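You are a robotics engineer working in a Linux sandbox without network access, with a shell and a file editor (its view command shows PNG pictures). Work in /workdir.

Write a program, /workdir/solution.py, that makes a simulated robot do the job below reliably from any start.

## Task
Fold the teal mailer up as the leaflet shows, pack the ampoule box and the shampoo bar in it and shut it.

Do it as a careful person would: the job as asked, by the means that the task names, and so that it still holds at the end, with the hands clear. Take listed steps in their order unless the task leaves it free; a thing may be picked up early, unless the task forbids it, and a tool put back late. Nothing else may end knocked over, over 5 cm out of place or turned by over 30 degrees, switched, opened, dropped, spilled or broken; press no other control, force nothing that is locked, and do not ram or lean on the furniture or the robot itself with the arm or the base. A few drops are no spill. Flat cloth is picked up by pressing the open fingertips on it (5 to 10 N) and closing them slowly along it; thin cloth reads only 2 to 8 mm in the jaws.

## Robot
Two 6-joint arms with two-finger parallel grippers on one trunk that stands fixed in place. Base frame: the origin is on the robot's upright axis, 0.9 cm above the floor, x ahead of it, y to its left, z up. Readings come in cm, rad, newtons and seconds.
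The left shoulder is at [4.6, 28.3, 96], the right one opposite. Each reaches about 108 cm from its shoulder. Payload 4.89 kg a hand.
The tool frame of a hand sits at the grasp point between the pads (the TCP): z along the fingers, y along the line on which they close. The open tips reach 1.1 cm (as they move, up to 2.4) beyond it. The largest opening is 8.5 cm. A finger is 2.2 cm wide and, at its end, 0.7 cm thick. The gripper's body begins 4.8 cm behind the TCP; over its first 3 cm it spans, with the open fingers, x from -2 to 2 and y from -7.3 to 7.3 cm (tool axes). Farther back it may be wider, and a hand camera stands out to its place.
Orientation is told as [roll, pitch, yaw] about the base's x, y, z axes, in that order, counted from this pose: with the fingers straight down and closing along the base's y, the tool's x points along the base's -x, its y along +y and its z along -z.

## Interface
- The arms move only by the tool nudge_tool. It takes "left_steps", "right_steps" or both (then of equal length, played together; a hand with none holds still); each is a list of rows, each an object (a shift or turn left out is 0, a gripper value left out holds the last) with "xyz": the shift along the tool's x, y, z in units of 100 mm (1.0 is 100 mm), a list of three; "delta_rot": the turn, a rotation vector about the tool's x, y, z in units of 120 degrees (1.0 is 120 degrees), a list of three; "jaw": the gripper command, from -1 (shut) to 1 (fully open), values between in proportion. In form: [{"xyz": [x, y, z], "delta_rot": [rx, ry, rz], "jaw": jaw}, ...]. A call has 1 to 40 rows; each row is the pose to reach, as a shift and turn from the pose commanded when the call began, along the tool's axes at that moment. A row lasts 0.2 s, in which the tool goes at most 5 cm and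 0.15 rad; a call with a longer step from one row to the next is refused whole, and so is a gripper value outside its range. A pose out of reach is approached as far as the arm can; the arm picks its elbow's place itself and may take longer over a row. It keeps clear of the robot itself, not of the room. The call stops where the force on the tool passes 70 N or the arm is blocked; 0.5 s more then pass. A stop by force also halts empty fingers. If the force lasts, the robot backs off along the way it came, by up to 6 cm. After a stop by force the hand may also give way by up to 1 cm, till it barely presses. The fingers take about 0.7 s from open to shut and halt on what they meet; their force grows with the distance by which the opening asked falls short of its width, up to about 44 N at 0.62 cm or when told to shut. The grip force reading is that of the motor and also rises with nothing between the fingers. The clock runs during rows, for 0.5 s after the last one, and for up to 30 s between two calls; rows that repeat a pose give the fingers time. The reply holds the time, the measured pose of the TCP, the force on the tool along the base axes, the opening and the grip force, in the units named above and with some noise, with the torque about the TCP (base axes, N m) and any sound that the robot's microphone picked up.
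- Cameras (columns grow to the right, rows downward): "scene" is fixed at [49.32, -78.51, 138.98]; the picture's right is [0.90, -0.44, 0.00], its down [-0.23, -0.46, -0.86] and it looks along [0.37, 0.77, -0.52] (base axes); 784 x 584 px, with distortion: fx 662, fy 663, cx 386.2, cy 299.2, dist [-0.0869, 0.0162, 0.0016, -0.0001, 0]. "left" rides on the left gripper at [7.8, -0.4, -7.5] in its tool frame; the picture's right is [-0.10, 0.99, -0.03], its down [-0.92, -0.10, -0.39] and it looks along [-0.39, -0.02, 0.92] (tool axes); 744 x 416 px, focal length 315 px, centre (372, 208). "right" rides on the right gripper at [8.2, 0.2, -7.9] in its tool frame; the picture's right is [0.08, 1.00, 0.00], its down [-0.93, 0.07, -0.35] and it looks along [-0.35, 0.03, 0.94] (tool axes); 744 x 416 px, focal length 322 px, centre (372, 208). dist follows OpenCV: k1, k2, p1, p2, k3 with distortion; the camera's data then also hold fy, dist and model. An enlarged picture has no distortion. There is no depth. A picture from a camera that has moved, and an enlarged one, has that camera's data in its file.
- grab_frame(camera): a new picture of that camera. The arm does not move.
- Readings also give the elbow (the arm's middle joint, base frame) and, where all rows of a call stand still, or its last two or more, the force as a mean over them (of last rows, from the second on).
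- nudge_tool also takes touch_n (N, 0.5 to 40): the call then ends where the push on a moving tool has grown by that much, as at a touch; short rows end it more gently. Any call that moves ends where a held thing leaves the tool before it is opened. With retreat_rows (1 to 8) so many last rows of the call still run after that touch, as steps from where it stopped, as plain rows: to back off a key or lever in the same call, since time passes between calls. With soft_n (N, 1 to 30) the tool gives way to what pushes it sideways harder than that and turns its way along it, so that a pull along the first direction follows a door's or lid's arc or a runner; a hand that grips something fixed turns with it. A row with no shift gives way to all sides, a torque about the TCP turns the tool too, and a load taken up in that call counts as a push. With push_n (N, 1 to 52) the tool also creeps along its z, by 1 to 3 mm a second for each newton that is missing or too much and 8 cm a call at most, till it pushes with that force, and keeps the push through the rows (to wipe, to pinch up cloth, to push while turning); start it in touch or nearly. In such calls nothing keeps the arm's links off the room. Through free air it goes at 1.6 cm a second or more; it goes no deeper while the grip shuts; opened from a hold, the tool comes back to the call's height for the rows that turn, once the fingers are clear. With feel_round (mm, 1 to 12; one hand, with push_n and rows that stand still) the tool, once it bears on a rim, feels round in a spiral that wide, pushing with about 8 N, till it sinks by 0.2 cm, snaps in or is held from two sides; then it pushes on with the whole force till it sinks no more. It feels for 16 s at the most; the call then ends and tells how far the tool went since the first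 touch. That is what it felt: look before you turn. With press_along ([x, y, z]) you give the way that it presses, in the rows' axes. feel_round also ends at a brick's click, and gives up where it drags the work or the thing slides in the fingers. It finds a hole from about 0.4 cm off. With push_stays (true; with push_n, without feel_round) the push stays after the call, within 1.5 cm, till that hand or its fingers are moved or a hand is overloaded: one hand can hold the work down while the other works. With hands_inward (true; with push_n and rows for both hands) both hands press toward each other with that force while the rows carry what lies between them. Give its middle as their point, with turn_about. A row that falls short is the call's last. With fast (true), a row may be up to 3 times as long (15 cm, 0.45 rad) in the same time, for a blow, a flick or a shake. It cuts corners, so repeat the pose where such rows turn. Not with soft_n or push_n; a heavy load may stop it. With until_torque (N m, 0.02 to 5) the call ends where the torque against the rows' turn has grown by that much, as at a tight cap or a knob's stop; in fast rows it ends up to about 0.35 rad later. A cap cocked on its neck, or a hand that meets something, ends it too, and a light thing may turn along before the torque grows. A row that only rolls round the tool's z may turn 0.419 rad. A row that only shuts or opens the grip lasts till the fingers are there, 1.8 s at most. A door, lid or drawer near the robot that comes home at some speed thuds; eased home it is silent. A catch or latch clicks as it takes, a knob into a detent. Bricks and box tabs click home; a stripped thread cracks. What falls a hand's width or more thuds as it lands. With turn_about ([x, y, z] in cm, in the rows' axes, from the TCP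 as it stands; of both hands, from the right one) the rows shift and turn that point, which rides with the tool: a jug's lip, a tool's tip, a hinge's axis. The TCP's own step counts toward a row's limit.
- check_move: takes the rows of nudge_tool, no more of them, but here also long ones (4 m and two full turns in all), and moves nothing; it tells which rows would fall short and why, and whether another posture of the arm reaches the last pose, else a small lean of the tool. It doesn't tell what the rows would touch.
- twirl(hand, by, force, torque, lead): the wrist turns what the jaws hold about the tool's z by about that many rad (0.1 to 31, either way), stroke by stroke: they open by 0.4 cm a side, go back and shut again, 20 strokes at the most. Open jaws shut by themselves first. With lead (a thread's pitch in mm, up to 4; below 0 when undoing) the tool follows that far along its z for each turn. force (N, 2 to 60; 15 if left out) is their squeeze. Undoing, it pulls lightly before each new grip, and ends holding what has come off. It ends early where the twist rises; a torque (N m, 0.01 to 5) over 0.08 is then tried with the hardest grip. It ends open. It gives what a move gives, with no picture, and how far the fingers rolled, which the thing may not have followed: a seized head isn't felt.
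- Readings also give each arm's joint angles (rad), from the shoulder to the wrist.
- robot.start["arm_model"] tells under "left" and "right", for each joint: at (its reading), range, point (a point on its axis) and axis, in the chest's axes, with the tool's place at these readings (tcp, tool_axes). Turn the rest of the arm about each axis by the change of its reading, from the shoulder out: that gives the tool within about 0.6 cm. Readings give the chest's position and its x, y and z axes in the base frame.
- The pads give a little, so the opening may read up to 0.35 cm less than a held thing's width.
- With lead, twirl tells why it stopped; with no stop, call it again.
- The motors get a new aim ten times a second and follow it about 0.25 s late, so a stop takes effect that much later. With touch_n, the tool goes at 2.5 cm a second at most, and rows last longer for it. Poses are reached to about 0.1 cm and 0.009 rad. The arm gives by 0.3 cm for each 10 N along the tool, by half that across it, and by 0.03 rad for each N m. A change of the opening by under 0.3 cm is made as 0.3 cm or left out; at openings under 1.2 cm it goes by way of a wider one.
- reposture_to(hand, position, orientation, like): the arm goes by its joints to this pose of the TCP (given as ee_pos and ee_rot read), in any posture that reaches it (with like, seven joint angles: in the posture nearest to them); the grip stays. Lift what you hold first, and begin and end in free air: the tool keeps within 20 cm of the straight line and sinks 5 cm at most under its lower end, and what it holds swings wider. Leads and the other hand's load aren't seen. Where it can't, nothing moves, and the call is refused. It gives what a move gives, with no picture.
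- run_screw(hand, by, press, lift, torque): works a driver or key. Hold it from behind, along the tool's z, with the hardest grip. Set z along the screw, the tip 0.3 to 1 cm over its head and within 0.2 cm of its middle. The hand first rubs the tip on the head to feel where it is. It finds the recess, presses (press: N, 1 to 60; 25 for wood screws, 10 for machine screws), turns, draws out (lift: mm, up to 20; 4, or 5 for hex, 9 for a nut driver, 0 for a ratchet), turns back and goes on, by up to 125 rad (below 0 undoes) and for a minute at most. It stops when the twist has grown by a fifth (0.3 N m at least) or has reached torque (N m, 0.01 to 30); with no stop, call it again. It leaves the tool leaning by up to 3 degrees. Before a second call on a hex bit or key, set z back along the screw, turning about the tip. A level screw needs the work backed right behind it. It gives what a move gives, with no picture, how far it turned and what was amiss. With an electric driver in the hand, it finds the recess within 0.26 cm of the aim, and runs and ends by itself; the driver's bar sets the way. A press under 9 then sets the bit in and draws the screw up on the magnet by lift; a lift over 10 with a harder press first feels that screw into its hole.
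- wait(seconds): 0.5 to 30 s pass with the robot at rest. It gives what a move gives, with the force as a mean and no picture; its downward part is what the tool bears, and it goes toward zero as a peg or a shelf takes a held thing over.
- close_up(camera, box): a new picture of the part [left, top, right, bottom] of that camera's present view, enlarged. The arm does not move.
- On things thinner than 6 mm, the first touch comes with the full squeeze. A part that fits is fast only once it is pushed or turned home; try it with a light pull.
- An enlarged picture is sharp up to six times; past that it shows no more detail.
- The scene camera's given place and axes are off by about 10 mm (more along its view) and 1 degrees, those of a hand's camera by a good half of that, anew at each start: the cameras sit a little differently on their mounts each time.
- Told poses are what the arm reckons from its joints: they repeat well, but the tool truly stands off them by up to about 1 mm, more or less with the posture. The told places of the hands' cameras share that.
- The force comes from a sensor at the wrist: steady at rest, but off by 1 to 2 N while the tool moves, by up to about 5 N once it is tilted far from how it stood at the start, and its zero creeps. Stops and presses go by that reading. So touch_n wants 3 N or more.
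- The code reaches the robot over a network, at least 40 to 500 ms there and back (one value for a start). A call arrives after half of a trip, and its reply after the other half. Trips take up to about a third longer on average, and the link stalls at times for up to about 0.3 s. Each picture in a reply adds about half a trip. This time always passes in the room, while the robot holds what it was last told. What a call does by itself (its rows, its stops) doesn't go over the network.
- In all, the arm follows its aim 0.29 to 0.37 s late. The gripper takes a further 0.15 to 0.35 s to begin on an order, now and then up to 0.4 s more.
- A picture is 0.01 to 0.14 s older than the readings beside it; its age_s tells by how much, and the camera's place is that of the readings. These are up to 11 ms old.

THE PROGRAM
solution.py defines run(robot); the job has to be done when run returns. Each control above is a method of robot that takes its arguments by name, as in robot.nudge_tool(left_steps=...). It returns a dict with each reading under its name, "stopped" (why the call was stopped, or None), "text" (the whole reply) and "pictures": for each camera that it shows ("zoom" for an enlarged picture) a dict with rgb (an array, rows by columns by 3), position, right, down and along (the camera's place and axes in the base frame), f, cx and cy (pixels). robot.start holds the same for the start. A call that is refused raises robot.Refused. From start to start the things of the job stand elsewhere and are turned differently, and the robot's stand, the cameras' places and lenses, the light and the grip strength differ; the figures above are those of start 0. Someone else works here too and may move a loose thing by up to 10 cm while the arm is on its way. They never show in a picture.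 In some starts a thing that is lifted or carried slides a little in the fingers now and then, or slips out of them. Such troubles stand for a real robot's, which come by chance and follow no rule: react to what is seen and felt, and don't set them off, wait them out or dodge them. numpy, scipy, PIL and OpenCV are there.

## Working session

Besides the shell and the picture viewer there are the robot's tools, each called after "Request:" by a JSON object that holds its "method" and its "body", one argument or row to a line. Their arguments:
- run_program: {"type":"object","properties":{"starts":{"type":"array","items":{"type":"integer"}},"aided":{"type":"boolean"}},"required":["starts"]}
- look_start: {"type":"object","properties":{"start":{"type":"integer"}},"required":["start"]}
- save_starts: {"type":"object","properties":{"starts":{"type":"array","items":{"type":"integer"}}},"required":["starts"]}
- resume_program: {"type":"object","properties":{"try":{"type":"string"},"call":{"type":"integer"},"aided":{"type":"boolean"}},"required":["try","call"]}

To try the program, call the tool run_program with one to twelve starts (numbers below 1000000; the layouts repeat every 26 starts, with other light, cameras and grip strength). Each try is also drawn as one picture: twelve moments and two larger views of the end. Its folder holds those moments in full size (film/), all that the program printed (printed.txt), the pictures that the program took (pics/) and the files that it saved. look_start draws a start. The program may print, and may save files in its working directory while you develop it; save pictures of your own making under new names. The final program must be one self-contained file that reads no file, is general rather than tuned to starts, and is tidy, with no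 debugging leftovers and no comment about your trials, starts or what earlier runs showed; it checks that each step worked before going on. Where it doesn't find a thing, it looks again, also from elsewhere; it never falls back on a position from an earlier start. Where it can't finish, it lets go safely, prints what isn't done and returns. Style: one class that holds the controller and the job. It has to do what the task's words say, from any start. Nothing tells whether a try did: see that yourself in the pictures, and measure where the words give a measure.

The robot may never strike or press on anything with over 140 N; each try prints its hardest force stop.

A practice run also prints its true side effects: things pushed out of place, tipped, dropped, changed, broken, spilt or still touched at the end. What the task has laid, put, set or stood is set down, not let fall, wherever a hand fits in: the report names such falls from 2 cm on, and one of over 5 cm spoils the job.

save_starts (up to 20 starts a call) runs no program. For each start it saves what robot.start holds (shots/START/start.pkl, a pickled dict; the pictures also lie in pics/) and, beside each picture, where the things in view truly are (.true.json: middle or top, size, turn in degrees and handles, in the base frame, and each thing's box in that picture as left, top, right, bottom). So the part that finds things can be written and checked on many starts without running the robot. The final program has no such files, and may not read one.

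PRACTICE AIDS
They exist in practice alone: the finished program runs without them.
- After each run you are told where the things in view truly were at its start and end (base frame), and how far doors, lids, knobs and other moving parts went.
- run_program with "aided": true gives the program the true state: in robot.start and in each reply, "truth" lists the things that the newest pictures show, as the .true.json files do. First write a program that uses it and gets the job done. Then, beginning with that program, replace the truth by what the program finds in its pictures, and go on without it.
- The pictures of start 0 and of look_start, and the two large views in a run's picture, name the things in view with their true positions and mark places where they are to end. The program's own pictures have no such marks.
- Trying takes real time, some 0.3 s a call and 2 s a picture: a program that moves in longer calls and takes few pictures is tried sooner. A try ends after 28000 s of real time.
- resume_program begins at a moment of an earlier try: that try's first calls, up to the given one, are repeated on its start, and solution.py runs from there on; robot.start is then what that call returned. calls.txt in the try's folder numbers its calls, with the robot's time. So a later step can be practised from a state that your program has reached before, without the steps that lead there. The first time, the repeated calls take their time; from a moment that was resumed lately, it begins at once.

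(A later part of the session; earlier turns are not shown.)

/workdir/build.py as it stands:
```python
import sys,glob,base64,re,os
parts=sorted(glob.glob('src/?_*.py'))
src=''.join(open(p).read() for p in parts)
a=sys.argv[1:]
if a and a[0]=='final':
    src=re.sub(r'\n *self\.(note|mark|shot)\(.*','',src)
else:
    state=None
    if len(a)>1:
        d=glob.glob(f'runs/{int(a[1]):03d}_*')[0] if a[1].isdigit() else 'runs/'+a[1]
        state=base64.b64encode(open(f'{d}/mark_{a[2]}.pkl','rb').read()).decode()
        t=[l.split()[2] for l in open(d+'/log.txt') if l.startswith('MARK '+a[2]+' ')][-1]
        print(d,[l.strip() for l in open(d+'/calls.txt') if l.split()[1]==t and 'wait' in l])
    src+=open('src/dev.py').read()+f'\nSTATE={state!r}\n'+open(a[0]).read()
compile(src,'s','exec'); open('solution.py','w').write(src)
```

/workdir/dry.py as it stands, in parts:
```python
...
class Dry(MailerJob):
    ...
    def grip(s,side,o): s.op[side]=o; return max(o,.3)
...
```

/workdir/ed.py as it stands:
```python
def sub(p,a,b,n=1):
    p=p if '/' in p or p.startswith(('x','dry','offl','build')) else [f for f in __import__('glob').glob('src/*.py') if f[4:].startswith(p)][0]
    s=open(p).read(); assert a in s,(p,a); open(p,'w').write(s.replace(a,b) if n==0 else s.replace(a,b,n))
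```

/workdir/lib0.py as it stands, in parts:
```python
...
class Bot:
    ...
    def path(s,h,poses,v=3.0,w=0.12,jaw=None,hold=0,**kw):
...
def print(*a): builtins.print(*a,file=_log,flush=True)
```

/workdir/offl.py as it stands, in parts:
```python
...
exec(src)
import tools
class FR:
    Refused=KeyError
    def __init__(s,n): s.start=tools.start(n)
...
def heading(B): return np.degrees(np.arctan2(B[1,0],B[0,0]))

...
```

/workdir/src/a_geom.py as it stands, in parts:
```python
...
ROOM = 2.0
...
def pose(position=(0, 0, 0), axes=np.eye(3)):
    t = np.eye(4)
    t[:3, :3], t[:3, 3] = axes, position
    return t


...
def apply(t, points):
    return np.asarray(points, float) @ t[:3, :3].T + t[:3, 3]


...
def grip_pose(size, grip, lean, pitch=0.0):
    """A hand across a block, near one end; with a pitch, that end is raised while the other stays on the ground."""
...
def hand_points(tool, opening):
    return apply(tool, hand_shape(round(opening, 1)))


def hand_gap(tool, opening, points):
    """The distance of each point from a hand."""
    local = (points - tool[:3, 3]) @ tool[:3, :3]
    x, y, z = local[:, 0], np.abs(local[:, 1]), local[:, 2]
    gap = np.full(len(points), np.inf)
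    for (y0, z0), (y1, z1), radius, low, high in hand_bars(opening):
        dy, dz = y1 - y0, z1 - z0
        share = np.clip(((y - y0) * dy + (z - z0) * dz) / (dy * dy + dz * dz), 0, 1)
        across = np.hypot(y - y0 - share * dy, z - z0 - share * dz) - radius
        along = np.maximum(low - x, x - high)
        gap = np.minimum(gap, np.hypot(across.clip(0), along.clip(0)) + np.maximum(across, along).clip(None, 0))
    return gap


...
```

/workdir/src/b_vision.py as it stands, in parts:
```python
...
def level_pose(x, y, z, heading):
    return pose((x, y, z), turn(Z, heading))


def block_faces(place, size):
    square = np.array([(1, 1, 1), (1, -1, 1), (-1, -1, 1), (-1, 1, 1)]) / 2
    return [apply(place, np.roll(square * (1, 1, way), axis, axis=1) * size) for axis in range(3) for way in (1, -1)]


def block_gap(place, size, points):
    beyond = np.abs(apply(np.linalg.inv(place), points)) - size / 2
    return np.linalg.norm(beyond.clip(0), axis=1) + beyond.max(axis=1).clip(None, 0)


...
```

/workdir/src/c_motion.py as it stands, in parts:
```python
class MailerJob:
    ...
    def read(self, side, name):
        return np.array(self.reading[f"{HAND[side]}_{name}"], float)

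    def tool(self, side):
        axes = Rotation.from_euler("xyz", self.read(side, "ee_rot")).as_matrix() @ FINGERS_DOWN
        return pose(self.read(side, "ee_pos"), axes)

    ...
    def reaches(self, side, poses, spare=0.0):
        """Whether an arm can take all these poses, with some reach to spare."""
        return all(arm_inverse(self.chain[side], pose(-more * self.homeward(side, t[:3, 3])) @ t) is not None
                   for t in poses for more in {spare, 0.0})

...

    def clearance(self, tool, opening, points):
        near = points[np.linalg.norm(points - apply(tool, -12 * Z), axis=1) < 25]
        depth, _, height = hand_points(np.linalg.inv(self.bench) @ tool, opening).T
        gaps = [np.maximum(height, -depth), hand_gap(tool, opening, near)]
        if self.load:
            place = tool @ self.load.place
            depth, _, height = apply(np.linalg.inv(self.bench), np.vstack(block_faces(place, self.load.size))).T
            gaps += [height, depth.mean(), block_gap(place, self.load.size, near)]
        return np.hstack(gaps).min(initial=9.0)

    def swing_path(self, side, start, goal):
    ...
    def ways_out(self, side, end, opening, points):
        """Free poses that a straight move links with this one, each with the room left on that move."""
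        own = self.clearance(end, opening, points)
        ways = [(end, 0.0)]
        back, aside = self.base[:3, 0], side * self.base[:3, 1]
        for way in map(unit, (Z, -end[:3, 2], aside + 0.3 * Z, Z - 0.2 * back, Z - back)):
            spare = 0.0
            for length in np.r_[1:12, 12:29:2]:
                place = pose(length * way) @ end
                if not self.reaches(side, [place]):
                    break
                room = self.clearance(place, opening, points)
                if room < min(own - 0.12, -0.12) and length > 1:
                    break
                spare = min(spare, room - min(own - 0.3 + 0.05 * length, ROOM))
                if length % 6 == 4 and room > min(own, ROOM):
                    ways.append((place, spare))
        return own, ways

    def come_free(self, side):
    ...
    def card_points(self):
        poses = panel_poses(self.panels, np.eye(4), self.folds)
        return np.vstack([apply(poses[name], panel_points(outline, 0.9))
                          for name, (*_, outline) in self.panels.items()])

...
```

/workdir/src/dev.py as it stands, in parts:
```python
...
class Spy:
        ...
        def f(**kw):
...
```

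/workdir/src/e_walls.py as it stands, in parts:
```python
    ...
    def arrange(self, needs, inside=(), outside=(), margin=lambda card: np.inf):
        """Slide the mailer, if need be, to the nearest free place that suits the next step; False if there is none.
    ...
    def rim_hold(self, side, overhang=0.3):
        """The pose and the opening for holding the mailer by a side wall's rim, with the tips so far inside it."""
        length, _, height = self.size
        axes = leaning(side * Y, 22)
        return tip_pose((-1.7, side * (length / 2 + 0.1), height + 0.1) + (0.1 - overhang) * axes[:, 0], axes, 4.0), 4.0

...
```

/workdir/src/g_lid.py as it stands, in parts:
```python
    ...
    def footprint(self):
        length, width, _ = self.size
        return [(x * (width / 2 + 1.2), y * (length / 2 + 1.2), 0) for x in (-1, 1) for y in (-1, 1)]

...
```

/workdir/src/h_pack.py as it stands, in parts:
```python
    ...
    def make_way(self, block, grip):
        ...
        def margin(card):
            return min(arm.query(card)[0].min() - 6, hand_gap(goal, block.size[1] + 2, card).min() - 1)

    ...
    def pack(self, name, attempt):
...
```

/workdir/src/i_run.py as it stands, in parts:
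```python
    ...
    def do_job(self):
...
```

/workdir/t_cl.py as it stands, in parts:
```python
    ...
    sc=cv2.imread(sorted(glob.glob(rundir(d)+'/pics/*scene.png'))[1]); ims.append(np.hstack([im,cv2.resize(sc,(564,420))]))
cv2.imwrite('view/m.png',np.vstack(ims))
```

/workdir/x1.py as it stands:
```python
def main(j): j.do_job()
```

```bash
cd /workdir && python3 - <<'EOF'
from ed import sub
sub('a_','''def hand_gap(tool, opening, points):
    """The distance of each point from a hand."""
    local = (points - tool[:3, 3]) @ tool[:3, :3]
    x, y, z = local[:, 0], np.abs(local[:, 1]), local[:, 2]
    gap = np.full(len(points), np.inf)
''','''def bar_gaps(tool, opening, points):
    """For each bar of a hand, the distance of each point from it."""
    local = (points - tool[:3, 3]) @ tool[:3, :3]
    x, y, z = local[:, 0], np.abs(local[:, 1]), local[:, 2]
    gaps = []
''')
sub('a_','''        gap = np.minimum(gap, np.hypot(across.clip(0), along.clip(0)) + np.maximum(across, along).clip(None, 0))
    return gap
''','''        gaps.append(np.hypot(across.clip(0), along.clip(0)) + np.maximum(across, along).clip(None, 0))
    return np.array(gaps)
''')
sub('h_','hand_gap(goal,','bar_gaps(goal,')
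sub('c_','''    def clearance(self, tool, opening, points):
        near = points[np.linalg.norm(points - apply(tool, -12 * Z), axis=1) < 25]
        depth, _, height = hand_points(np.linalg.inv(self.bench) @ tool, opening).T
        gaps = [np.maximum(height, -depth), hand_gap(tool, opening, near)]
        if self.load:
            place = tool @ self.load.place
            depth, _, height = apply(np.linalg.inv(self.bench), np.vstack(block_faces(place, self.load.size))).T
            gaps += [height, depth.mean(), block_gap(place, self.load.size, near)]
        return np.hstack(gaps).min(initial=9.0)
''','''    def clearances(self, tool, opening, points):
        """The room left to the fingers, to the rest of a hand and to its load, by the points and by the bench."""
        near = points[np.linalg.norm(points - apply(tool, -12 * Z), axis=1) < 25]
        depth, _, height = hand_points(np.linalg.inv(self.bench) @ tool, opening).T
        gaps = [*np.split(bar_gaps(tool, opening, near), [2]), np.maximum(height, -depth)]
        if self.load:
            place = tool @ self.load.place
            depth, _, height = apply(np.linalg.inv(self.bench), np.vstack(block_faces(place, self.load.size))).T
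            gaps += [np.minimum(height, depth.mean()), block_gap(place, self.load.size, near)]
        return np.array([gap.min(initial=9.0) for gap in gaps])

    def clearance(self, tool, opening, points):
        return self.clearances(tool, opening, points).min()
''')
sub('c_','''        own = self.clearance(end, opening, points)
''','''        own = self.clearances(end, opening, points)
''')
sub('c_','''                room = self.clearance(place, opening, points)
                if room < min(own - 0.12, -0.12) and length > 1:
                    break
                spare = min(spare, room - min(own - 0.3 + 0.05 * length, ROOM))
                if length % 6 == 4 and room > min(own, ROOM):
                    ways.append((place, spare))
        return own, ways
''','''                room = self.clearances(place, opening, points)
                if (room < np.minimum(own, 0) - 0.12).any() and length > 1:
                    break
                wanted = np.minimum(own, max(own.min(), 1.0)) - 0.3 + 0.05 * length
                spare = min(spare, *room - np.minimum(wanted, ROOM))
                if length % 6 == 4 and room.min() > min(own.min(), ROOM):
                    ways.append((place, spare))
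        return own.min(), ways
''')
s=open('offl.py').read()
if 'def hand_gap' not in s: open('offl.py','w').write(s.replace("import tools\n","import tools\ndef hand_gap(t,o,p): return bar_gaps(t,o,p).min(0)\n",1))
EOF
grep -n hand_gap src/*.py
export OMP_NUM_THREADS=1 OPENBLAS_NUM_THREADS=1
(python3 t_route.py 0 063_start{58,59,60,61,62} 051_start{38,46,47,48} > /tmp/ra.txt 2>&1 &  python3 t_route.py 0 063_start{63,64,65,66,67} 051_start{49,50,35,42} > /tmp/rb.txt 2>&1; wait); cat /tmp/ra.txt /tmp/rb.txt | cut -c1-170 | head -c 5000
```

```text
063_start58 n 62 len 1755 cpu 12 neg [] []
063_start59 n 66 len 1645 cpu 10 neg [] ['EXC neither hand can bring it to the mailer pass_on<fetch<pack']
063_start60 n 66 len 1769 cpu 11 neg [] []
063_start61 n 69 len 1889 cpu 13 neg [] []
063_start62 n 89 len 2547 cpu 17 neg [] []
051_start38 n 70 len 1907 cpu 13 neg [] []
051_start46 n 66 len 1858 cpu 13 neg [] []
051_start47 n 72 len 1979 cpu 14 neg [] []
051_start48 n 79 len 2025 cpu 13 neg [] []
063_start63 n 63 len 1816 cpu 11 neg [] []
063_start64 n 71 len 1921 cpu 13 neg [] []
063_start65 n 74 len 1960 cpu 13 neg [] []
063_start66 n 63 len 1757 cpu 13 neg [] []
063_start67 n 71 len 1906 cpu 12 neg [] []
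051_start49 n 74 len 1977 cpu 13 neg [] []
051_start50 n 77 len 2091 cpu 15 neg [] []
051_start35 n 71 len 1949 cpu 14 neg [] []
051_start42 n 71 len 1937 cpu 13 neg [] []
```

```bash
cd /workdir
python3 dry.py 063_start59 | tail -4 | cut -c1-400; awk '$1+0>=1060 && $1+0<=1110' runs/063_start64/log.txt | grep -v " look \| sight " | cut -c1-220 | head -c 2500
```

```text
   fold_side(1,) 2s | carry -2 -4 -5 | 
   fold_wing(1,) 2s | carry 2 -4 20 | 
   fold_wing(-1,) 1s | carry 5 0 -20 | 
   pack('ampoule box',) 14s | grip -13 [-1, 1, 0, 35] | EXC neither hand can bring it to the mailer pass_on<fetch<pack
1070 #205 before sh1.00 [8.28 4.46 2.21] true[8.3, 4.5, 2.3] off[ 0.05  0.03 -0.08] yaw-0.0 tilt0(0) inbox[  8.2 -26.8   1.7]  | e(0.04,0.02,0.04,0.2)
1083 #206 == TROUBLE pack the shampoo bar: it isn't between the fingers pick_up<fetch<pack  | e(0.04,0.02,0.04,0.2)
1106 #217 measured sh1.00 [8.28 4.47 2.21] true[8.3, 4.5, 2.3] off[-0.    0.06 -0.07] yaw-0.1 tilt0(0) inbox[ 17.2 -22.8   1.7]  | e(0.03,0.02,0.04,0.2) flap=72(70)
1106 #217 grip -35 [1, 1, 0, 0]  | e(0.03,0.02,0.04,0.2)
1106 #217 grip -35 [-1, -1, 0, 10]  | e(0.03,0.02,0.04,0.2)
```

```bash
cd /workdir && grep -E "carry|pass on|grip -|== (amp|sha)" runs/063_start59/log.txt | cut -c1-60 | tr '\n' ';'; echo; cat > t_st.py <<'EOF'
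from dry import *
import collections
class D(Dry):
    def pass_on(s,block,grip):
        print('base',s.base[:3,3].round(1),heading(s.base).round())
        side, hold = grip.side, grip_pose(block.size, grip, grip.lean)
        card=apply(s.base, s.card_points())
        middle, hd = block.place[:3, 3], heading(block.place); C=collections.Counter(); im=np.zeros((500,400,3),np.uint8)
        px=lambda p:(int((p[0]-40)*5),int((60-p[1])*5))
        for p in s.clutter[np.argsort(s.clutter[:,2])]: cv2.circle(im,px(p),3,(0,0,int(min(255,80+15*(p[2]-s.bench[2,3])))),-1)
        for p in card: cv2.circle(im,px(p),1,(255,255,0),-1)
        cv2.line(im,px(apply(s.bench,80*Y)),px(apply(s.bench,-80*Y)),(255,255,255))
        points = np.vstack([s.clutter, card]); best={}
        for x, y, angle in np.mgrid[-24:11:2, -30:31:2, -40:41:20].reshape(3, -1).T:
            place = level_pose(middle[0] + x, middle[1] + y, s.bench[2, 3] + block.size[2] / 2, hd + angle)
            others = [place @ grip_pose(block.size, SimpleNamespace(end=end, roll=0, lean=10), 10) for end in (1, -1)]
            T=[lambda:s.depth(place[:3, 3]) > 8,lambda:s.reaches(side, [place @ hold, pose(8 * Z) @ place @ hold], 1),lambda:any(s.reaches(-side, [t], 3) for t in others),lambda:block_gap(place, block.size, points).min() > 3,
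               lambda:s.clearance(pose(Z) @ place @ hold, 5.0, points) > 1,lambda:any(s.reaches(-side, [t], 3) and s.clearance(pose(Z) @ t, 7.0, points) > 1.3 for t in others),lambda:False]
            k=next(i for i,f in enumerate(T) if not f()); C[k]+=1; q=px(place[:3,3]); best[q]=max(best.get(q,0),k)
        for q,k in best.items(): cv2.putText(im,str(k),q,0,.3,(0,255,0))
        print(C); cv2.imwrite('view/m.png',im); sys.exit()
D('063_start59').do_job()
EOF
python3 t_st.py
```

```text
122 #25 carry -6 2 -30 R[-3,-2,35]o6.4 | e(0.08,-0.05,0.07,-;206 #43 carry 1 2 35  | e(0.01,0.05,0.07,-0.4);266 #55 carry -2 2 -20  | e(0.09,0.06,0.07,0.1);350 #73 carry -1 -6 -30 R[-3,-1,36]o6.8 | e(-0.01,-0.02,0.07;481 #97 carry 3 0 5 L[-1,-2,34]o6.8 | e(-0.08,0.04,0.07,0.5);639 #115 carry -1 -6 0 L[-5,-2,34]o0.0 | e(-0.01,0.11,0.07,-;794 #133 carry 2 -2 25 R[-3,0,36]o0.0 | e(0.01,0.07,0.07,0.4;866 #148 carry 2 0 -25 R[-3,-1,34]o4.2 | e(0.36,0.03,0.07,-0;938 #163 carry -3 2 20 L[-2,1,34]o4.3 | e(0.05,0.24,-0.13,0.;1026 #188 grip -13 [-1, -1, 0, 35]  | e(0.15,0.06,0.07,-1.0);1026 #188 pass on -10 8 20  | e(0.15,0.06,0.07,-1.0);1081 #199 grip -19 [1, -1, 0, 10]  | e(0.15,0.06,0.07,-1.0);1081 #199 grip -7 [-1, -1, 0, 30]  | e(0.15,0.06,0.07,-1.0);1081 #199 carry 4 8 10  | e(0.15,0.06,0.07,-1.0);1177 #216 == ampoule  | e(0.11,0.02,0.07,-0.0);1192 #223 grip -48 [-1, 1, 0, 0]  | e(0.11,0.02,0.07,-0.0);1192 #223 grip -32 [1, 1, 0, 0]  | e(0.11,0.02,0.07,-0.0);1262 #234 == shampoo  | e(0.11,-0.00,0.07,-0.1);1264 #234 carry -3 -2 -10  | e(0.11,-0.00,0.07,-0.1);
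base [78.9 22.4 77.7] -16.0
Counter({1: 1186, 2: 672, 3: 642, 0: 280, 4: 10})
```

View /workdir/view/m.png

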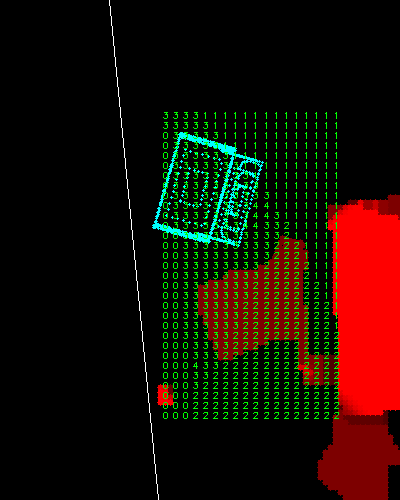

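```bash
cd /workdir && python3 - <<'EOF'
from ed import sub
sub('h_','''        """Move a block to a free part of the bench where the other hand can take it."""
        side, hold = grip.side, grip_pose(block.size, grip, grip.lean)
        points = np.vstack([self.clutter, block.neighbours, apply(self.base, self.card_points())])
''','''        """Move a block to a free part of the bench where the other hand can take it; else make room for that."""
        side, hold = grip.side, grip_pose(block.size, grip, grip.lean)
        card = apply(self.base, self.card_points())
        points = np.vstack([self.clutter, block.neighbours, card])
''')
sub('h_','''        raise RuntimeError("neither hand can bring it to the mailer")
''','''        limit = (side * card[:, 1]).max() - 4
        if not self.arrange({-side: [self.rim_hold(-side)[0]]}, self.footprint(),
                            margin=lambda card: limit - (side * card[:, 1]).max()):
            raise RuntimeError("neither hand can bring it to the mailer")
''')
EOF
cat > t_st.py <<'EOF'
from dry import *
class D(Dry):
    def set_down(s,side,path):
        s.T[s.cur]={**s.T[s.cur],'centre':(path[-1]@s.load.place)[:3,3],'yaw':heading(path[-1]@s.load.place)}; super().set_down(side,path)
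    def perform(s,what,step,*a):
        if step.__name__!='pack': return super().perform(what,step,*a)
        s.cur=a[0]
        for i in range(5):
            if not super().perform(what,step,*a): return False
            if a[0] in s.packed: return True
for d in sys.argv[1:]:
    j=D(d); j.do_job(); m=' | '.join(j.msgs); print(d,m[m.index('pack('):])
EOF
python3 t_st.py 063_start59 | cut -c1-300
```

```text
063_start59 pack('ampoule box',) 15s | grip -13 [-1, 1, 0, 35] | carry 0 8 0 | 
   pack('ampoule box',) 10s | grip -13 [-1, 1, 0, 35] | pass on -6 8 -20 | 
   pack('ampoule box',) 12s | grip -26 [-1, 1, 0, 20] | grip -22 [1, 1, 0, 10] | 
   pack('shampoo bar',) 13s | grip -48 [-1, -1, 0, 0] | grip -32 [1, 1, 0, 0]
```

```bash
cd /workdir && for a in "65 495 720" "66 495 600" "66 690 860"; do set -- $a; echo "# $1"; awk -v a=$2 -v b=$3 '$1+0>=a && $1+0<=b' runs/063_start$1/log.txt | sed -E 's/#[0-9]+ //; s/ e\([^)]*\)//' | grep -v "look.*|$" | cut -c1-130; done | head -c 5000
```

```text
# 65
504 edge [-0.04  0.07 -0.03] L[-8,0,33]o0.0 |
512 lifted L[-8,1,34]o0.0 R[-1,-4,2]o0.0 | Rt=15 Ri=45
520 raised L[-6,2,36]o0.0 | Rt=-0
523 look 0.28 0.51 0.43 L[-6,2,35]o0.0 | front=87(86) Ro=0(85) Rt=-0(15) Ri=34(10)
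523 look 0.29 0.44 0.43 L[-6,2,35]o0.0 | Lfe=91(93) Ro=0(96) Rt=-0(12)
530 look 0.73 0.35 0.06 L[-6,2,36]o0.0 | Ro=0(0)
530 look 0.90 0.76 0.00 L[-6,2,36]o0.0 | lid=1(-1) Rbe=96(93)
530 == NOT YET fold and lock the right side wall L[-6,2,36]o0.0 |
546 raised L[-6,1,35]o0.0 | Ro=73(0) Rt=10(12) Ri=67(23)
549 look 0.78 0.64 0.00 L[-6,2,35]o0.0 | Ro=37(37) Rt=1(15) Ri=35(18)
549 look 0.79 0.64 0.00 L[-6,2,35]o0.0 | Lfe=91(95) Rt=1(13) Ri=35(20)
575 rolled L[-6,1,35]o0.0 | Rfe=90(94) Rbe=90 Ro=90 Rt=9(15) Ri=138(18)
592 pinched 0.92 L[-5,1,35]o0.0 R[-3,4,0]o0.9 | Rt=58 Ri=121
599 seated 0 [ 2.17 -8.44  1.08] L[-2,1,34]o0.0 R[-5,-5,44]o0.9 | Rt=62 Ri=117
609 seated 0 [ 2.07 -8.33  0.7 ] L[-1,1,34]o0.0 R[-8,-6,43]o1.1 | Rt=70 Ri=109
618 seated 0 [ 2.04 -8.24  0.69] L[-2,1,35]o0.0 R[-4,-3,43]o2.0 | Ri=104
629 look 0.85 0.75 0.00 L[-4,-2,36]o0.0 | Rbe=86 Ro=52(53) Rt=38(53) Ri=79(53)
629 look 0.88 0.79 0.00 L[-4,-2,36]o0.0 | front=87(87) back=86(87) Lfe=91(97) Lbe=92(97)
629 == NOT YET fold and lock the right side wall L[-4,-2,36]o0.0 | Lfe=91(95)
651 rolled L[-3,0,35]o0.0 | Rbe=89 Ro=88 Rt=49 Ri=101
668 pinched 0.92 L[-3,0,35]o0.0 R[-2,-2,3]o0.9 | Ro=90 Rt=60 Ri=120
676 seated 0 [ 2.14 -8.45  0.99] L[-2,1,35]o0.0 R[-4,-8,46]o0.9 | Rt=71 Ri=109
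685 seated 1 [ 2.04 -8.38  0.56] L[-1,1,35]o0.0 R[-8,-6,45]o1.1 | back=88(87) Rt=91 Ri=89
694 seated 1 [ 2.04 -8.2   0.52] L[-2,1,35]o0.0 R[-5,-4,44]o2.0 |
704 look 0.98 0.94 0.00 L[-2,-3,35]o0.0 | back=88(88) Ro=90(90) Rt=92(90) Ri=88(90)
704 == rside L[-2,-3,35]o0.0 |
720 look 0.98 0.93 0.00  | Rbe=90(90)
# 66
498 look 0.93 0.83 0.00 L[-10,-1,36]o0.0 | lid=1(2)
512 edge [-0.    0.01 -0.01] L[-9,0,36]o0.0 |
520 lifted L[-8,1,36]o0.0 | Rt=-2 Ri=16
529 raised L[-8,0,36]o0.0 |
532 look 0.07 0.60 0.72 L[-8,1,36]o0.0 | Ro=0(81) Rt=-2(15) Ri=16(10)
532 look 0.96 0.90 0.00 L[-8,1,36]o0.0 | Lbe=92(94) Ro=0(-0) Rt=-2(9) Ri=16(4)
532 == NOT YET fold and lock the right side wall L[-8,1,36]o0.0 |
547 edge [-0.03  0.23 -0.02] L[-7,1,36]o0.0 |
555 lifted L[-6,1,35]o0.0 | Ro=7 Rt=13 Ri=63
564 raised L[-6,1,36]o0.0 | Ro=83 Rt=9 Ri=54
567 look 0.81 0.65 0.00 L[-6,1,35]o0.0 | Ro=42(42) Rt=1(12) Ri=30(15)
567 look 0.81 0.65 0.00 L[-6,1,35]o0.0 | lid=1(-1) flap=-0(3) Lbe=92(96) Rt=1(8) Ri=30(19)
595 rolled L[-5,0,35]o0.0 | lid=1(1) flap=-0(-1) Lbe=92(94) Ro=90 Rt=11(12) Ri=137(15)
# 66
699 edge [ 0.03 -0.04 -0.02] R[-8,-4,36]o0.0 |
707 lifted L[-2,3,4]o0.0 R[-7,-4,36]o0.0 | Lt=13 Li=49
716 raised R[-7,-4,36]o0.0 | Lo=90 Lt=8 Li=42
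718 look 0.88 0.84 0.01 R[-7,-5,35]o0.0 | Lo=46(46) Lt=1(13) Li=25(11)
718 look 0.89 0.85 0.01 R[-7,-5,35]o0.0 | Lt=1(11) Li=25(13)
745 rolled L[-1,1,4]o3.2 R[-6,-3,35]o0.0 | Lo=90 Lt=31(13) Li=120(11)
762 pinched 0.92 R[-5,-2,35]o0.0 | Lt=61
769 seated 0 [2.05 8.61 2.43] L[-10,4,48]o0.9 R[-3,-2,35]o0.0 | Lt=62 Li=117
779 seated 0 [1.85 8.55 1.24] L[-3,0,44]o1.1 R[-3,-1,35]o0.0 | Lt=70 Li=109
789 seated 0 [1.9  8.58 1.2 ] L[1,2,43]o2.0 R[-3,-1,36]o0.0 | Lt=72 Li=103
799 look 0.87 0.81 0.01 R[-5,-2,36]o0.0 | Lfe=88(90) Lt=40(54) Li=76(54) Rfe=89(90)
799 == NOT YET fold and lock the left side wall R[-5,-2,36]o0.0 |
822 rolled R[-4,-2,37]o0.0 | Lfe=90 Lo=89(51) Lt=51 Li=99
838 pinched 0.92 R[0,0,35]o0.0 | Lt=66 Li=114
846 seated 0 [1.94 8.59 2.34] L[-6,1,46]o0.9 R[2,1,34]o0.0 | Lt=70 Li=110
856 seated 1 [1.76 8.54 0.97] L[-4,-1,44]o1.0 R[1,1,34]o0.0 | Lt=95 Li=86
```

```bash
cd /workdir
python3 build.py x1.py
```

```text
(no output)
```

Request:
{"method": "run_program", "body": {
  "starts": [68,69,70,71,72,73,74,75,76,77],
  "aided": true
}}

```text
start 68: the program ran to its end; ended at 1026 s after 535 calls; force stops 0; side effects: none; picture: runs/064_start68/film.png
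truly, at the start (base frame, cm): teal mailer middle [75.7, 0.5, 77.7], turned -65.0 degrees; ampoule box middle [83.1, -44.7, 79.3], turned 160.0 degrees; teal mailer inside top [76.1, 0.7, 77.8], turned -65.0 degrees; shampoo bar middle [70.0, -34.4, 79.3], turned -175.0 degrees; teal mailer left front ear middle [62.2, 7.5, 77.7], turned to -0.0 degrees (shut 90.0, open 0.0); teal mailer left wall top middle [68.4, 16.1, 77.7], turned to -0.0 degrees (shut 90.0, open 0.0); teal mailer left outer wall middle [70.0, 12.6, 77.7], turned to -0.0 degrees (shut 90.0, open 0.0); teal mailer left inner wall middle [66.7, 19.5, 77.7], turned to 0.0 degrees (shut 90.0, open 0.0); teal mailer front wall middle [67.2, -3.5, 77.7], turned to 0.0 degrees (shut 90.0, open 0.0); teal mailer left back ear middle [78.9, 15.5, 77.7], turned to 0.0 degrees (shut 90.0, open 0.0); rubber stamp middle [82.7, -53.7, 81.4], turned -84.0 degrees; kit board middle [78.5, -37.1, 77.9], turned -105.0 degrees; teal mailer back wall middle [84.3, 4.6, 77.7], turned to -0.0 degrees (shut 90.0, open 0.0); teal mailer left lid wing middle [87.7, 18.8, 77.7], turned to 0.0 degrees (shut 90.0, open 0.0); teal mailer right front ear middle [72.6, -14.4, 77.7], turned to -0.0 degrees (shut 90.0, open 0.0); teal mailer right outer wall middle [81.5, -11.5, 77.7], turned to -0.0 degrees (shut 90.0, open 0.0)
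truly, at the end (base frame, cm): teal mailer middle [73.0, 5.7, 77.7], turned -87.0 degrees; ampoule box middle [73.2, 5.8, 78.8], turned -87.0 degrees; teal mailer inside top [73.5, 5.7, 77.8], turned -87.0 degrees; shampoo bar middle [73.2, 5.7, 80.9], turned 95.0 degrees; teal mailer right wall top middle [73.6, -3.8, 84.7], turned to 92.8 degrees (shut 90.0, open 0.0); teal mailer left wall top middle [72.5, 15.2, 84.7], turned to 93.2 degrees (shut 90.0, open 0.0); teal mailer right outer wall middle [73.6, -4.1, 81.2], turned to 89.6 degrees (shut 90.0, open 0.0); teal mailer left outer wall middle [72.4, 15.5, 81.2], turned to 89.6 degrees (shut 90.0, open 0.0); teal mailer left front ear middle [69.1, 15.0, 81.0], turned to 89.5 degrees (shut 90.0, open 0.0); teal mailer left lid wing middle [72.7, 14.4, 81.8], turned to 89.2 degrees (shut 90.0, open 0.0); teal mailer right lid wing middle [73.7, -2.9, 81.8], turned to 90.8 degrees (shut 90.0, open 0.0); teal mailer right inner wall middle [73.5, -3.4, 81.2], turned to 86.6 degrees (shut 90.0, open 0.0); teal mailer left inner wall middle [72.5, 14.8, 81.2], turned to 86.3 degrees (shut 90.0, open 0.0); teal mailer lid middle [73.0, 5.7, 84.4], turned to 91.1 degrees (shut 90.0, open 0.0); kit board middle [78.5, -37.1, 77.9], turned -105.0 degrees; teal mailer front wall middle [67.1, 5.4, 81.1], turned to 89.3 degrees (shut 90.0, open 0.0)
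truly, parts that move: teal mailer left front ear turns from 90 (shut) to 0 (open) degrees: -0 at the start, -25.3 to 158.9 on the way, 89.5 at the end; teal mailer left wall top turns from 90 (shut) to 0 (open) degrees: -0 at the start, -0 to 99.2 on the way, 93.2 at the end; teal mailer left outer wall turns from 90 (shut) to 0 (open) degrees: -0 at the start, -0.1 to 90.4 on the way, 89.6 at the end; teal mailer left inner wall turns from 90 (shut) to 0 (open) degrees: 0 at the start, 0 to 107.4 on the way, 86.3 at the end; teal mailer front wall turns from 90 (shut) to 0 (open) degrees: 0 at the start, 0 to 145.7 on the way, 89.3 at the end; teal mailer left back ear turns from 90 (shut) to 0 (open) degrees: 0 at the start, -18.5 to 155.1 on the way, 89.5 at the end; teal mailer back wall turns from 90 (shut) to 0 (open) degrees: -0 at the start, -0.1 to 144.4 on the way, 91.1 at the end; teal mailer left lid wing turns from 90 (shut) to 0 (open) degrees: 0 at the start, 0 to 153.9 on the way, 89.2 at the end
The mailer is folded, packed and shut.

start 69: the program ran to its end; ended at 1106 s after 584 calls; force stops 0; side effects: none; picture: runs/064_start69/film.png
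truly, at the start (base frame, cm): teal mailer middle [78.9, 20.8, 77.4], turned -98.0 degrees; ampoule box middle [92.7, -13.3, 79.0], turned 32.0 degrees; teal mailer inside top [79.3, 20.8, 77.5], turned -98.0 degrees; shampoo bar middle [78.3, -16.0, 79.2], turned 76.0 degrees; teal mailer left front ear middle [72.2, 34.1, 77.4], turned to -0.0 degrees (shut 90.0, open 0.0); teal mailer left wall top middle [81.3, 37.8, 77.4], turned to 0.0 degrees (shut 90.0, open 0.0); teal mailer left inner wall middle [81.9, 41.3, 77.4], turned to 0.0 degrees (shut 90.0, open 0.0); teal mailer left outer wall middle [80.8, 34.2, 77.4], turned to -0.0 degrees (shut 90.0, open 0.0); teal mailer front wall middle [70.3, 22.1, 77.4], turned to 0.0 degrees (shut 90.0, open 0.0); teal mailer left back ear middle [89.1, 31.7, 77.4], turned to 0.0 degrees (shut 90.0, open 0.0); teal mailer back wall middle [87.5, 19.6, 77.4], turned to -0.0 degrees (shut 90.0, open 0.0); teal mailer left lid wing middle [97.5, 29.7, 77.4], turned to 0.0 degrees (shut 90.0, open 0.0); teal mailer right front ear middle [68.7, 10.0, 77.4], turned to -0.0 degrees (shut 90.0, open 0.0); teal mailer right outer wall middle [77.0, 7.5, 77.4], turned to -0.0 degrees (shut 90.0, open 0.0); teal mailer lid middle [96.0, 18.4, 77.4], turned to -0.0 degrees (shut 90.0, open 0.0); teal mailer right inner wall middle [76.0, 0.3, 77.4], turned to 0.0 degrees (shut 90.0, open 0.0)
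truly, at the end (base frame, cm): teal mailer middle [74.3, 12.2, 77.4], turned -96.0 degrees; ampoule box middle [74.3, 12.2, 78.5], turned 85.0 degrees; teal mailer inside top [74.6, 12.2, 77.5], turned -96.0 degrees; shampoo bar middle [74.4, 12.5, 80.7], turned -96.0 degrees; teal mailer left wall top middle [75.2, 22.0, 84.0], turned to 93.6 degrees (shut 90.0, open 0.0); teal mailer right wall top middle [73.3, 2.4, 84.0], turned to 93.2 degrees (shut 90.0, open 0.0); teal mailer left outer wall middle [75.3, 22.3, 80.7], turned to 89.6 degrees (shut 90.0, open 0.0); teal mailer right outer wall middle [73.2, 2.1, 80.7], turned to 89.6 degrees (shut 90.0, open 0.0); teal mailer left front ear middle [72.2, 22.3, 80.6], turned to 89.5 degrees (shut 90.0, open 0.0); teal mailer left lid wing middle [75.3, 21.1, 81.4], turned to 91.1 degrees (shut 90.0, open 0.0); teal mailer left inner wall middle [75.2, 21.6, 80.7], turned to 85.7 degrees (shut 90.0, open 0.0); teal mailer right lid wing middle [73.5, 3.3, 81.4], turned to 91.8 degrees (shut 90.0, open 0.0); teal mailer right inner wall middle [73.3, 2.8, 80.7], turned to 86.2 degrees (shut 90.0, open 0.0); kit board middle [86.9, -16.9, 77.6], turned -90.0 degrees; teal mailer lid middle [74.3, 12.2, 83.8], turned to 91.2 degrees (shut 90.0, open 0.0); teal mailer front wall middle [68.9, 12.8, 80.7], turned to 89.2 degrees (shut 90.0, open 0.0)
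truly, parts that move: teal mailer left front ear turns from 90 (shut) to 0 (open) degrees: -0 at the start, -22.3 to 154.8 on the way, 89.5 at the end; teal mailer left wall top turns from 90 (shut) to 0 (open) degrees: 0 at the start, 0 to 99 on the way, 93.6 at the end; teal mailer left inner wall turns from 90 (shut) to 0 (open) degrees: 0 at the start, 0 to 109 on the way, 85.7 at the end; teal mailer left outer wall turns from 90 (shut) to 0 (open) degrees: -0 at the start, -0.1 to 90.4 on the way, 89.6 at the end; teal mailer front wall turns from 90 (shut) to 0 (open) degrees: 0 at the start, 0 to 144.5 on the way, 89.2 at the end; teal mailer left back ear turns from 90 (shut) to 0 (open) degrees: 0 at the start, -17.9 to 156.2 on the way, 89.5 at the end; teal mailer back wall turns from 90 (shut) to 0 (open) degrees: -0 at the start, -0 to 144.9 on the way, 91.1 at the end; teal mailer left lid wing turns from 90 (shut) to 0 (open) degrees: 0 at the start, 0 to 157.9 on the way, 91.1 at the end
The mailer is folded, packed and shut.

start 70: the program ran to its end; ended at 1505 s after 707 calls; force stops 0; side effects: none; picture: runs/064_start70/film.png
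truly, at the start (base frame, cm): teal mailer middle [76.7, 28.2, 78.5], turned -84.0 degrees; ampoule box middle [97.7, -13.6, 79.8], turned -21.0 degrees; teal mailer inside top [77.1, 28.2, 78.6], turned -84.0 degrees; shampoo bar middle [86.4, 1.1, 80.1], turned 69.0 degrees; teal mailer left front ear middle [66.6, 39.0, 78.5], turned to -0.0 degrees (shut 90.0, open 0.0); teal mailer front wall middle [67.8, 27.2, 78.5], turned to 0.0 degrees (shut 90.0, open 0.0); teal mailer left outer wall middle [75.2, 41.1, 78.5], turned to -0.0 degrees (shut 90.0, open 0.0); teal mailer left wall top middle [74.8, 44.6, 78.5], turned to 0.0 degrees (shut 90.0, open 0.0); teal mailer left inner wall middle [74.4, 48.2, 78.5], turned to 0.0 degrees (shut 90.0, open 0.0); teal mailer left back ear middle [84.1, 40.9, 78.5], turned to 0.0 degrees (shut 90.0, open 0.0); teal mailer right front ear middle [69.2, 15.4, 78.5], turned to -0.0 degrees (shut 90.0, open 0.0); teal mailer back wall middle [85.6, 29.2, 78.5], turned to -0.0 degrees (shut 90.0, open 0.0); teal mailer right outer wall middle [78.1, 15.3, 78.5], turned to -0.0 degrees (shut 90.0, open 0.0); teal mailer right wall top middle [78.5, 11.7, 78.5], turned to 0.0 degrees (shut 90.0, open 0.0); teal mailer left lid wing middle [93.0, 41.0, 78.5], turned to 0.0 degrees (shut 90.0, open 0.0)
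truly, at the end (base frame, cm): teal mailer middle [75.6, 27.9, 78.5], turned -103.0 degrees; ampoule box middle [97.7, -13.6, 79.8], turned -21.0 degrees; teal mailer inside top [76.0, 27.8, 78.6], turned -103.0 degrees; shampoo bar middle [86.4, 1.1, 80.1], turned 69.0 degrees; teal mailer right lid wing middle [79.2, 15.8, 90.5], turned to -1.5 degrees (shut 90.0, open 0.0); teal mailer left inner wall middle [78.0, 38.1, 84.9], turned to 59.6 degrees (shut 90.0, open 0.0); teal mailer left lid wing middle [81.3, 35.5, 90.6], turned to 88.5 degrees (shut 90.0, open 0.0); teal mailer right wall top middle [73.5, 18.8, 85.0], turned to 93.4 degrees (shut 90.0, open 0.0); teal mailer left outer wall middle [78.3, 39.4, 81.0], turned to 51.1 degrees (shut 90.0, open 0.0); teal mailer right outer wall middle [73.4, 18.5, 81.8], turned to 89.6 degrees (shut 90.0, open 0.0); teal mailer left front ear middle [74.6, 37.8, 81.7], turned to 88.9 degrees (shut 90.0, open 0.0); teal mailer right inner wall middle [73.6, 19.2, 81.8], turned to 85.9 degrees (shut 90.0, open 0.0); teal mailer right back ear middle [76.7, 18.1, 81.7], turned to 89.5 degrees (shut 90.0, open 0.0); teal mailer left back ear middle [80.9, 36.4, 81.7], turned to 88.9 degrees (shut 90.0, open 0.0); teal mailer lid middle [81.6, 26.5, 90.5], turned to -1.2 degrees (shut 90.0, open 0.0); teal mailer tuck flap middle [82.1, 26.4, 98.9], turned to -0.0 degrees (shut 90.0, open 0.0)
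truly, parts that move: teal mailer left front ear turns from 90 (shut) to 0 (open) degrees: -0 at the start, -24.4 to 155.3 on the way, 88.9 at the end; teal mailer front wall turns from 90 (shut) to 0 (open) degrees: 0 at the start, 0 to 145.2 on the way, 88.6 at the end; teal mailer left outer wall turns from 90 (shut) to 0 (open) degrees: -0 at the start, -0.1 to 90.4 on the way, 51.1 at the end; teal mailer left wall top turns from 90 (shut) to 0 (open) degrees: 0 at the start, 0 to 98.8 on the way, 56.9 at the end; teal mailer left inner wall turns from 90 (shut) to 0 (open) degrees: 0 at the start, 0 to 101.1 on the way, 59.6 at the end; teal mailer left back ear turns from 90 (shut) to 0 (open) degrees: 0 at the start, -18.7 to 158 on the way, 88.9 at the end; teal mailer right front ear turns from 90 (shut) to 0 (open) degrees: -0 at the start, -24.4 to 156.3 on the way, 89.5 at the end; teal mailer back wall turns from 90 (shut) to 0 (open) degrees: -0 at the start, -0 to 145.1 on the way, 88 at the end
Trying to fold the lid's right wing: the mailer doesn't stay where it was seen
Trying to fold the lid's right wing: the mailer doesn't stay where it was seen
Trying to fold the lid's right wing: the mailer doesn't stay where it was seen
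Trying to fold the lid's right wing: the mailer doesn't stay where it was seen
Trying to fold the lid's right wing: the mailer doesn't stay where it was seen
Trying to fold the lid's right wing: the mailer doesn't stay where it was seen
Trying to fold the lid's right wing: the mailer doesn't stay where it was seen
Trying to fold the lid's right wing: the mailer doesn't stay where it was seen
Not done: fold the lid's right wing; crease the tuck flap; pack the ampoule box; pack the shampoo bar; shut the lid

start 71: the program ran to its end; ended at 1216 s after 526 calls; force stops 0; side effects: none; picture: runs/064_start71/film.png
truly, at the start (base frame, cm): teal mailer middle [73.8, 11.2, 77.5], turned -108.0 degrees; ampoule box middle [84.8, -26.1, 79.1], turned 26.0 degrees; teal mailer inside top [74.2, 11.1, 77.6], turned -108.0 degrees; shampoo bar middle [65.5, -34.0, 79.0], turned 92.0 degrees; teal mailer front wall middle [65.1, 14.0, 77.5], turned to 0.0 degrees (shut 90.0, open 0.0); teal mailer right front ear middle [61.7, 3.0, 77.5], turned to 0.0 degrees (shut 90.0, open 0.0); teal mailer left front ear middle [68.7, 25.0, 77.5], turned to -0.0 degrees (shut 90.0, open 0.0); teal mailer right outer wall middle [69.8, -1.3, 77.5], turned to 0.0 degrees (shut 90.0, open 0.0); teal mailer left outer wall middle [77.8, 23.8, 77.5], turned to 0.0 degrees (shut 90.0, open 0.0); teal mailer right wall top middle [68.6, -5.1, 77.5], turned to -0.0 degrees (shut 90.0, open 0.0); teal mailer right inner wall middle [67.4, -8.9, 77.5], turned to -0.0 degrees (shut 90.0, open 0.0); teal mailer left wall top middle [79.0, 27.6, 77.5], turned to -0.0 degrees (shut 90.0, open 0.0); teal mailer back wall middle [82.5, 8.5, 77.5], turned to 0.0 degrees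 (shut 90.0, open 0.0); teal mailer left inner wall middle [80.2, 31.4, 77.5], turned to 0.0 degrees (shut 90.0, open 0.0); teal mailer right back ear middle [78.9, -2.5, 77.5], turned to 0.0 degrees (shut 90.0, open 0.0); teal mailer left back ear middle [85.8, 19.5, 77.5], turned to -0.0 degrees (shut 90.0, open 0.0)
truly, at the end (base frame, cm): teal mailer middle [71.4, 13.6, 77.5], turned -88.0 degrees; ampoule box middle [71.5, 13.7, 78.7], turned 91.0 degrees; teal mailer inside top [71.8, 13.6, 77.6], turned -88.0 degrees; shampoo bar middle [71.6, 13.4, 80.9], turned -88.0 degrees; teal mailer left wall top middle [71.1, 22.7, 84.8], turned to 93.5 degrees (shut 90.0, open 0.0); teal mailer right wall top middle [71.8, 4.4, 84.8], turned to 92.9 degrees (shut 90.0, open 0.0); teal mailer left outer wall middle [71.1, 23.0, 81.2], turned to 89.6 degrees (shut 90.0, open 0.0); teal mailer left front ear middle [68.0, 22.6, 81.0], turned to 89.5 degrees (shut 90.0, open 0.0); teal mailer right outer wall middle [71.8, 4.1, 81.2], turned to 89.6 degrees (shut 90.0, open 0.0); teal mailer left inner wall middle [71.1, 22.3, 81.2], turned to 85.9 degrees (shut 90.0, open 0.0); teal mailer left lid wing middle [71.3, 21.6, 81.9], turned to 95.0 degrees (shut 90.0, open 0.0); teal mailer right inner wall middle [71.7, 4.8, 81.2], turned to 86.5 degrees (shut 90.0, open 0.0); teal mailer right lid wing middle [71.9, 5.5, 81.9], turned to 94.0 degrees (shut 90.0, open 0.0); teal mailer lid middle [71.5, 13.6, 84.6], turned to 91.4 degrees (shut 90.0, open 0.0); kit board middle [75.1, -28.0, 77.7], turned -106.0 degrees; teal mailer front wall middle [65.9, 13.4, 81.1], turned to 89.3 degrees (shut 90.0, open 0.0)
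truly, parts that move: teal mailer front wall turns from 90 (shut) to 0 (open) degrees: 0 at the start, 0 to 145.9 on the way, 89.3 at the end; teal mailer right front ear turns from 90 (shut) to 0 (open) degrees: 0 at the start, -25.7 to 157.7 on the way, 89.6 at the end; teal mailer left front ear turns from 90 (shut) to 0 (open) degrees: -0 at the start, -25.7 to 156.2 on the way, 89.5 at the end; teal mailer right outer wall turns from 90 (shut) to 0 (open) degrees: 0 at the start, -0.1 to 90.5 on the way, 89.6 at the end; teal mailer left outer wall turns from 90 (shut) to 0 (open) degrees: 0 at the start, -0.1 to 90.4 on the way, 89.6 at the end; teal mailer right wall top turns from 90 (shut) to 0 (open) degrees: -0 at the start, -0 to 96.2 on the way, 92.9 at the end; teal mailer right inner wall turns from 90 (shut) to 0 (open) degrees: -0 at the start, -0 to 109.6 on the way, 86.5 at the end; teal mailer left wall top turns from 90 (shut) to 0 (open) degrees: -0 at the start, -0 to 99.1 on the way, 93.5 at the end
The mailer is folded, packed and shut.

start 72: the program ran to its end; ended at 900 s after 484 calls; force stops 0; side effects: none; picture: runs/064_start72/film.png
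truly, at the start (base frame, cm): teal mailer middle [71.4, 25.6, 78.4], turned -61.0 degrees; ampoule box middle [90.1, -2.7, 80.1], turned 75.0 degrees; teal mailer inside top [71.7, 25.8, 78.6], turned -61.0 degrees; shampoo bar middle [74.3, -8.4, 80.1], turned 56.0 degrees; teal mailer left inner wall middle [61.2, 44.4, 78.4], turned to -0.0 degrees (shut 90.0, open 0.0); teal mailer left wall top middle [63.0, 41.0, 78.4], turned to -0.0 degrees (shut 90.0, open 0.0); teal mailer left outer wall middle [64.9, 37.5, 78.4], turned to 0.0 degrees (shut 90.0, open 0.0); teal mailer left back ear middle [73.3, 40.2, 78.4], turned to -0.0 degrees (shut 90.0, open 0.0); teal mailer right front ear middle [69.5, 11.0, 78.4], turned to -0.0 degrees (shut 90.0, open 0.0); teal mailer left front ear middle [58.1, 31.9, 78.4], turned to 0.0 degrees (shut 90.0, open 0.0); teal mailer left lid wing middle [81.2, 44.1, 78.4], turned to 0.0 degrees (shut 90.0, open 0.0); kit board middle [83.1, -7.9, 78.7], turned -88.0 degrees; teal mailer right inner wall middle [81.6, 6.9, 78.4], turned to 0.0 degrees (shut 90.0, open 0.0); teal mailer right wall top middle [79.8, 10.3, 78.4], turned to 0.0 degrees (shut 90.0, open 0.0); teal mailer back wall middle [79.2, 29.9, 78.4], turned to -0.0 degrees (shut 90.0, open 0.0); teal mailer front wall middle [63.7, 21.4, 78.4], turned to 0.0 degrees (shut 90.0, open 0.0)
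truly, at the end (base frame, cm): teal mailer middle [64.2, 27.9, 78.4], turned -83.0 degrees; ampoule box middle [90.1, -2.7, 80.1], turned 75.0 degrees; teal mailer inside top [64.5, 27.9, 78.6], turned -83.0 degrees; shampoo bar middle [74.3, -8.4, 80.1], turned 56.0 degrees; teal mailer left wall top middle [62.9, 37.4, 85.6], turned to 93.6 degrees (shut 90.0, open 0.0); teal mailer right wall top middle [65.4, 18.4, 85.6], turned to 92.9 degrees (shut 90.0, open 0.0); teal mailer left lid wing middle [68.3, 37.0, 91.3], turned to 96.1 degrees (shut 90.0, open 0.0); teal mailer right lid wing middle [70.4, 20.1, 91.3], turned to 95.1 degrees (shut 90.0, open 0.0); teal mailer left outer wall middle [62.9, 37.7, 82.1], turned to 89.6 degrees (shut 90.0, open 0.0); teal mailer right outer wall middle [65.4, 18.0, 82.1], turned to 89.6 degrees (shut 90.0, open 0.0); teal mailer left front ear middle [60.0, 37.0, 81.9], turned to 89.5 degrees (shut 90.0, open 0.0); teal mailer right front ear middle [62.5, 18.0, 81.9], turned to 89.8 degrees (shut 90.0, open 0.0); teal mailer left inner wall middle [63.0, 37.0, 82.1], turned to 85.9 degrees (shut 90.0, open 0.0); teal mailer right inner wall middle [65.3, 18.7, 82.1], turned to 86.5 degrees (shut 90.0, open 0.0); teal mailer left back ear middle [65.8, 37.8, 81.9], turned to 89.5 degrees (shut 90.0, open 0.0); teal mailer right back ear middle [68.3, 18.8, 81.9], turned to 89.8 degrees (shut 90.0, open 0.0)
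truly, parts that move: teal mailer left inner wall turns from 90 (shut) to 0 (open) degrees: -0 at the start, -0 to 123.7 on the way, 85.9 at the end; teal mailer left wall top turns from 90 (shut) to 0 (open) degrees: -0 at the start, -0 to 94.8 on the way, 93.6 at the end; teal mailer left outer wall turns from 90 (shut) to 0 (open) degrees: 0 at the start, -0.1 to 90.5 on the way, 89.6 at the end; teal mailer left back ear turns from 90 (shut) to 0 (open) degrees: -0 at the start, -18.1 to 159 on the way, 89.5 at the end; teal mailer right front ear turns from 90 (shut) to 0 (open) degrees: -0 at the start, -25.4 to 157.6 on the way, 89.8 at the end; teal mailer left front ear turns from 90 (shut) to 0 (open) degrees: 0 at the start, -25.4 to 157.5 on the way, 89.5 at the end; teal mailer left lid wing turns from 90 (shut) to 0 (open) degrees: 0 at the start, 0 to 166 on the way, 96.1 at the end; teal mailer right inner wall turns from 90 (shut) to 0 (open) degrees: 0 at the start, 0 to 109.7 on the way, 86.5 at the end
Trying to pack the ampoule box: it lies out of reach
Trying to pack the ampoule box: it lies out of reach
Trying to pack the ampoule box: it lies out of reach
Trying to pack the ampoule box: it lies out of reach
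Trying to pack the ampoule box: it lies out of reach
Trying to pack the ampoule box: it lies out of reach
Trying to pack the ampoule box: it lies out of reach
Trying to pack the ampoule box: it lies out of reach
Not done: pack the ampoule box; pack the shampoo bar; shut the lid

start 73: the program ran to its end; ended at 1109 s after 591 calls; force stops 0; side effects: none; picture: runs/064_start73/film.png
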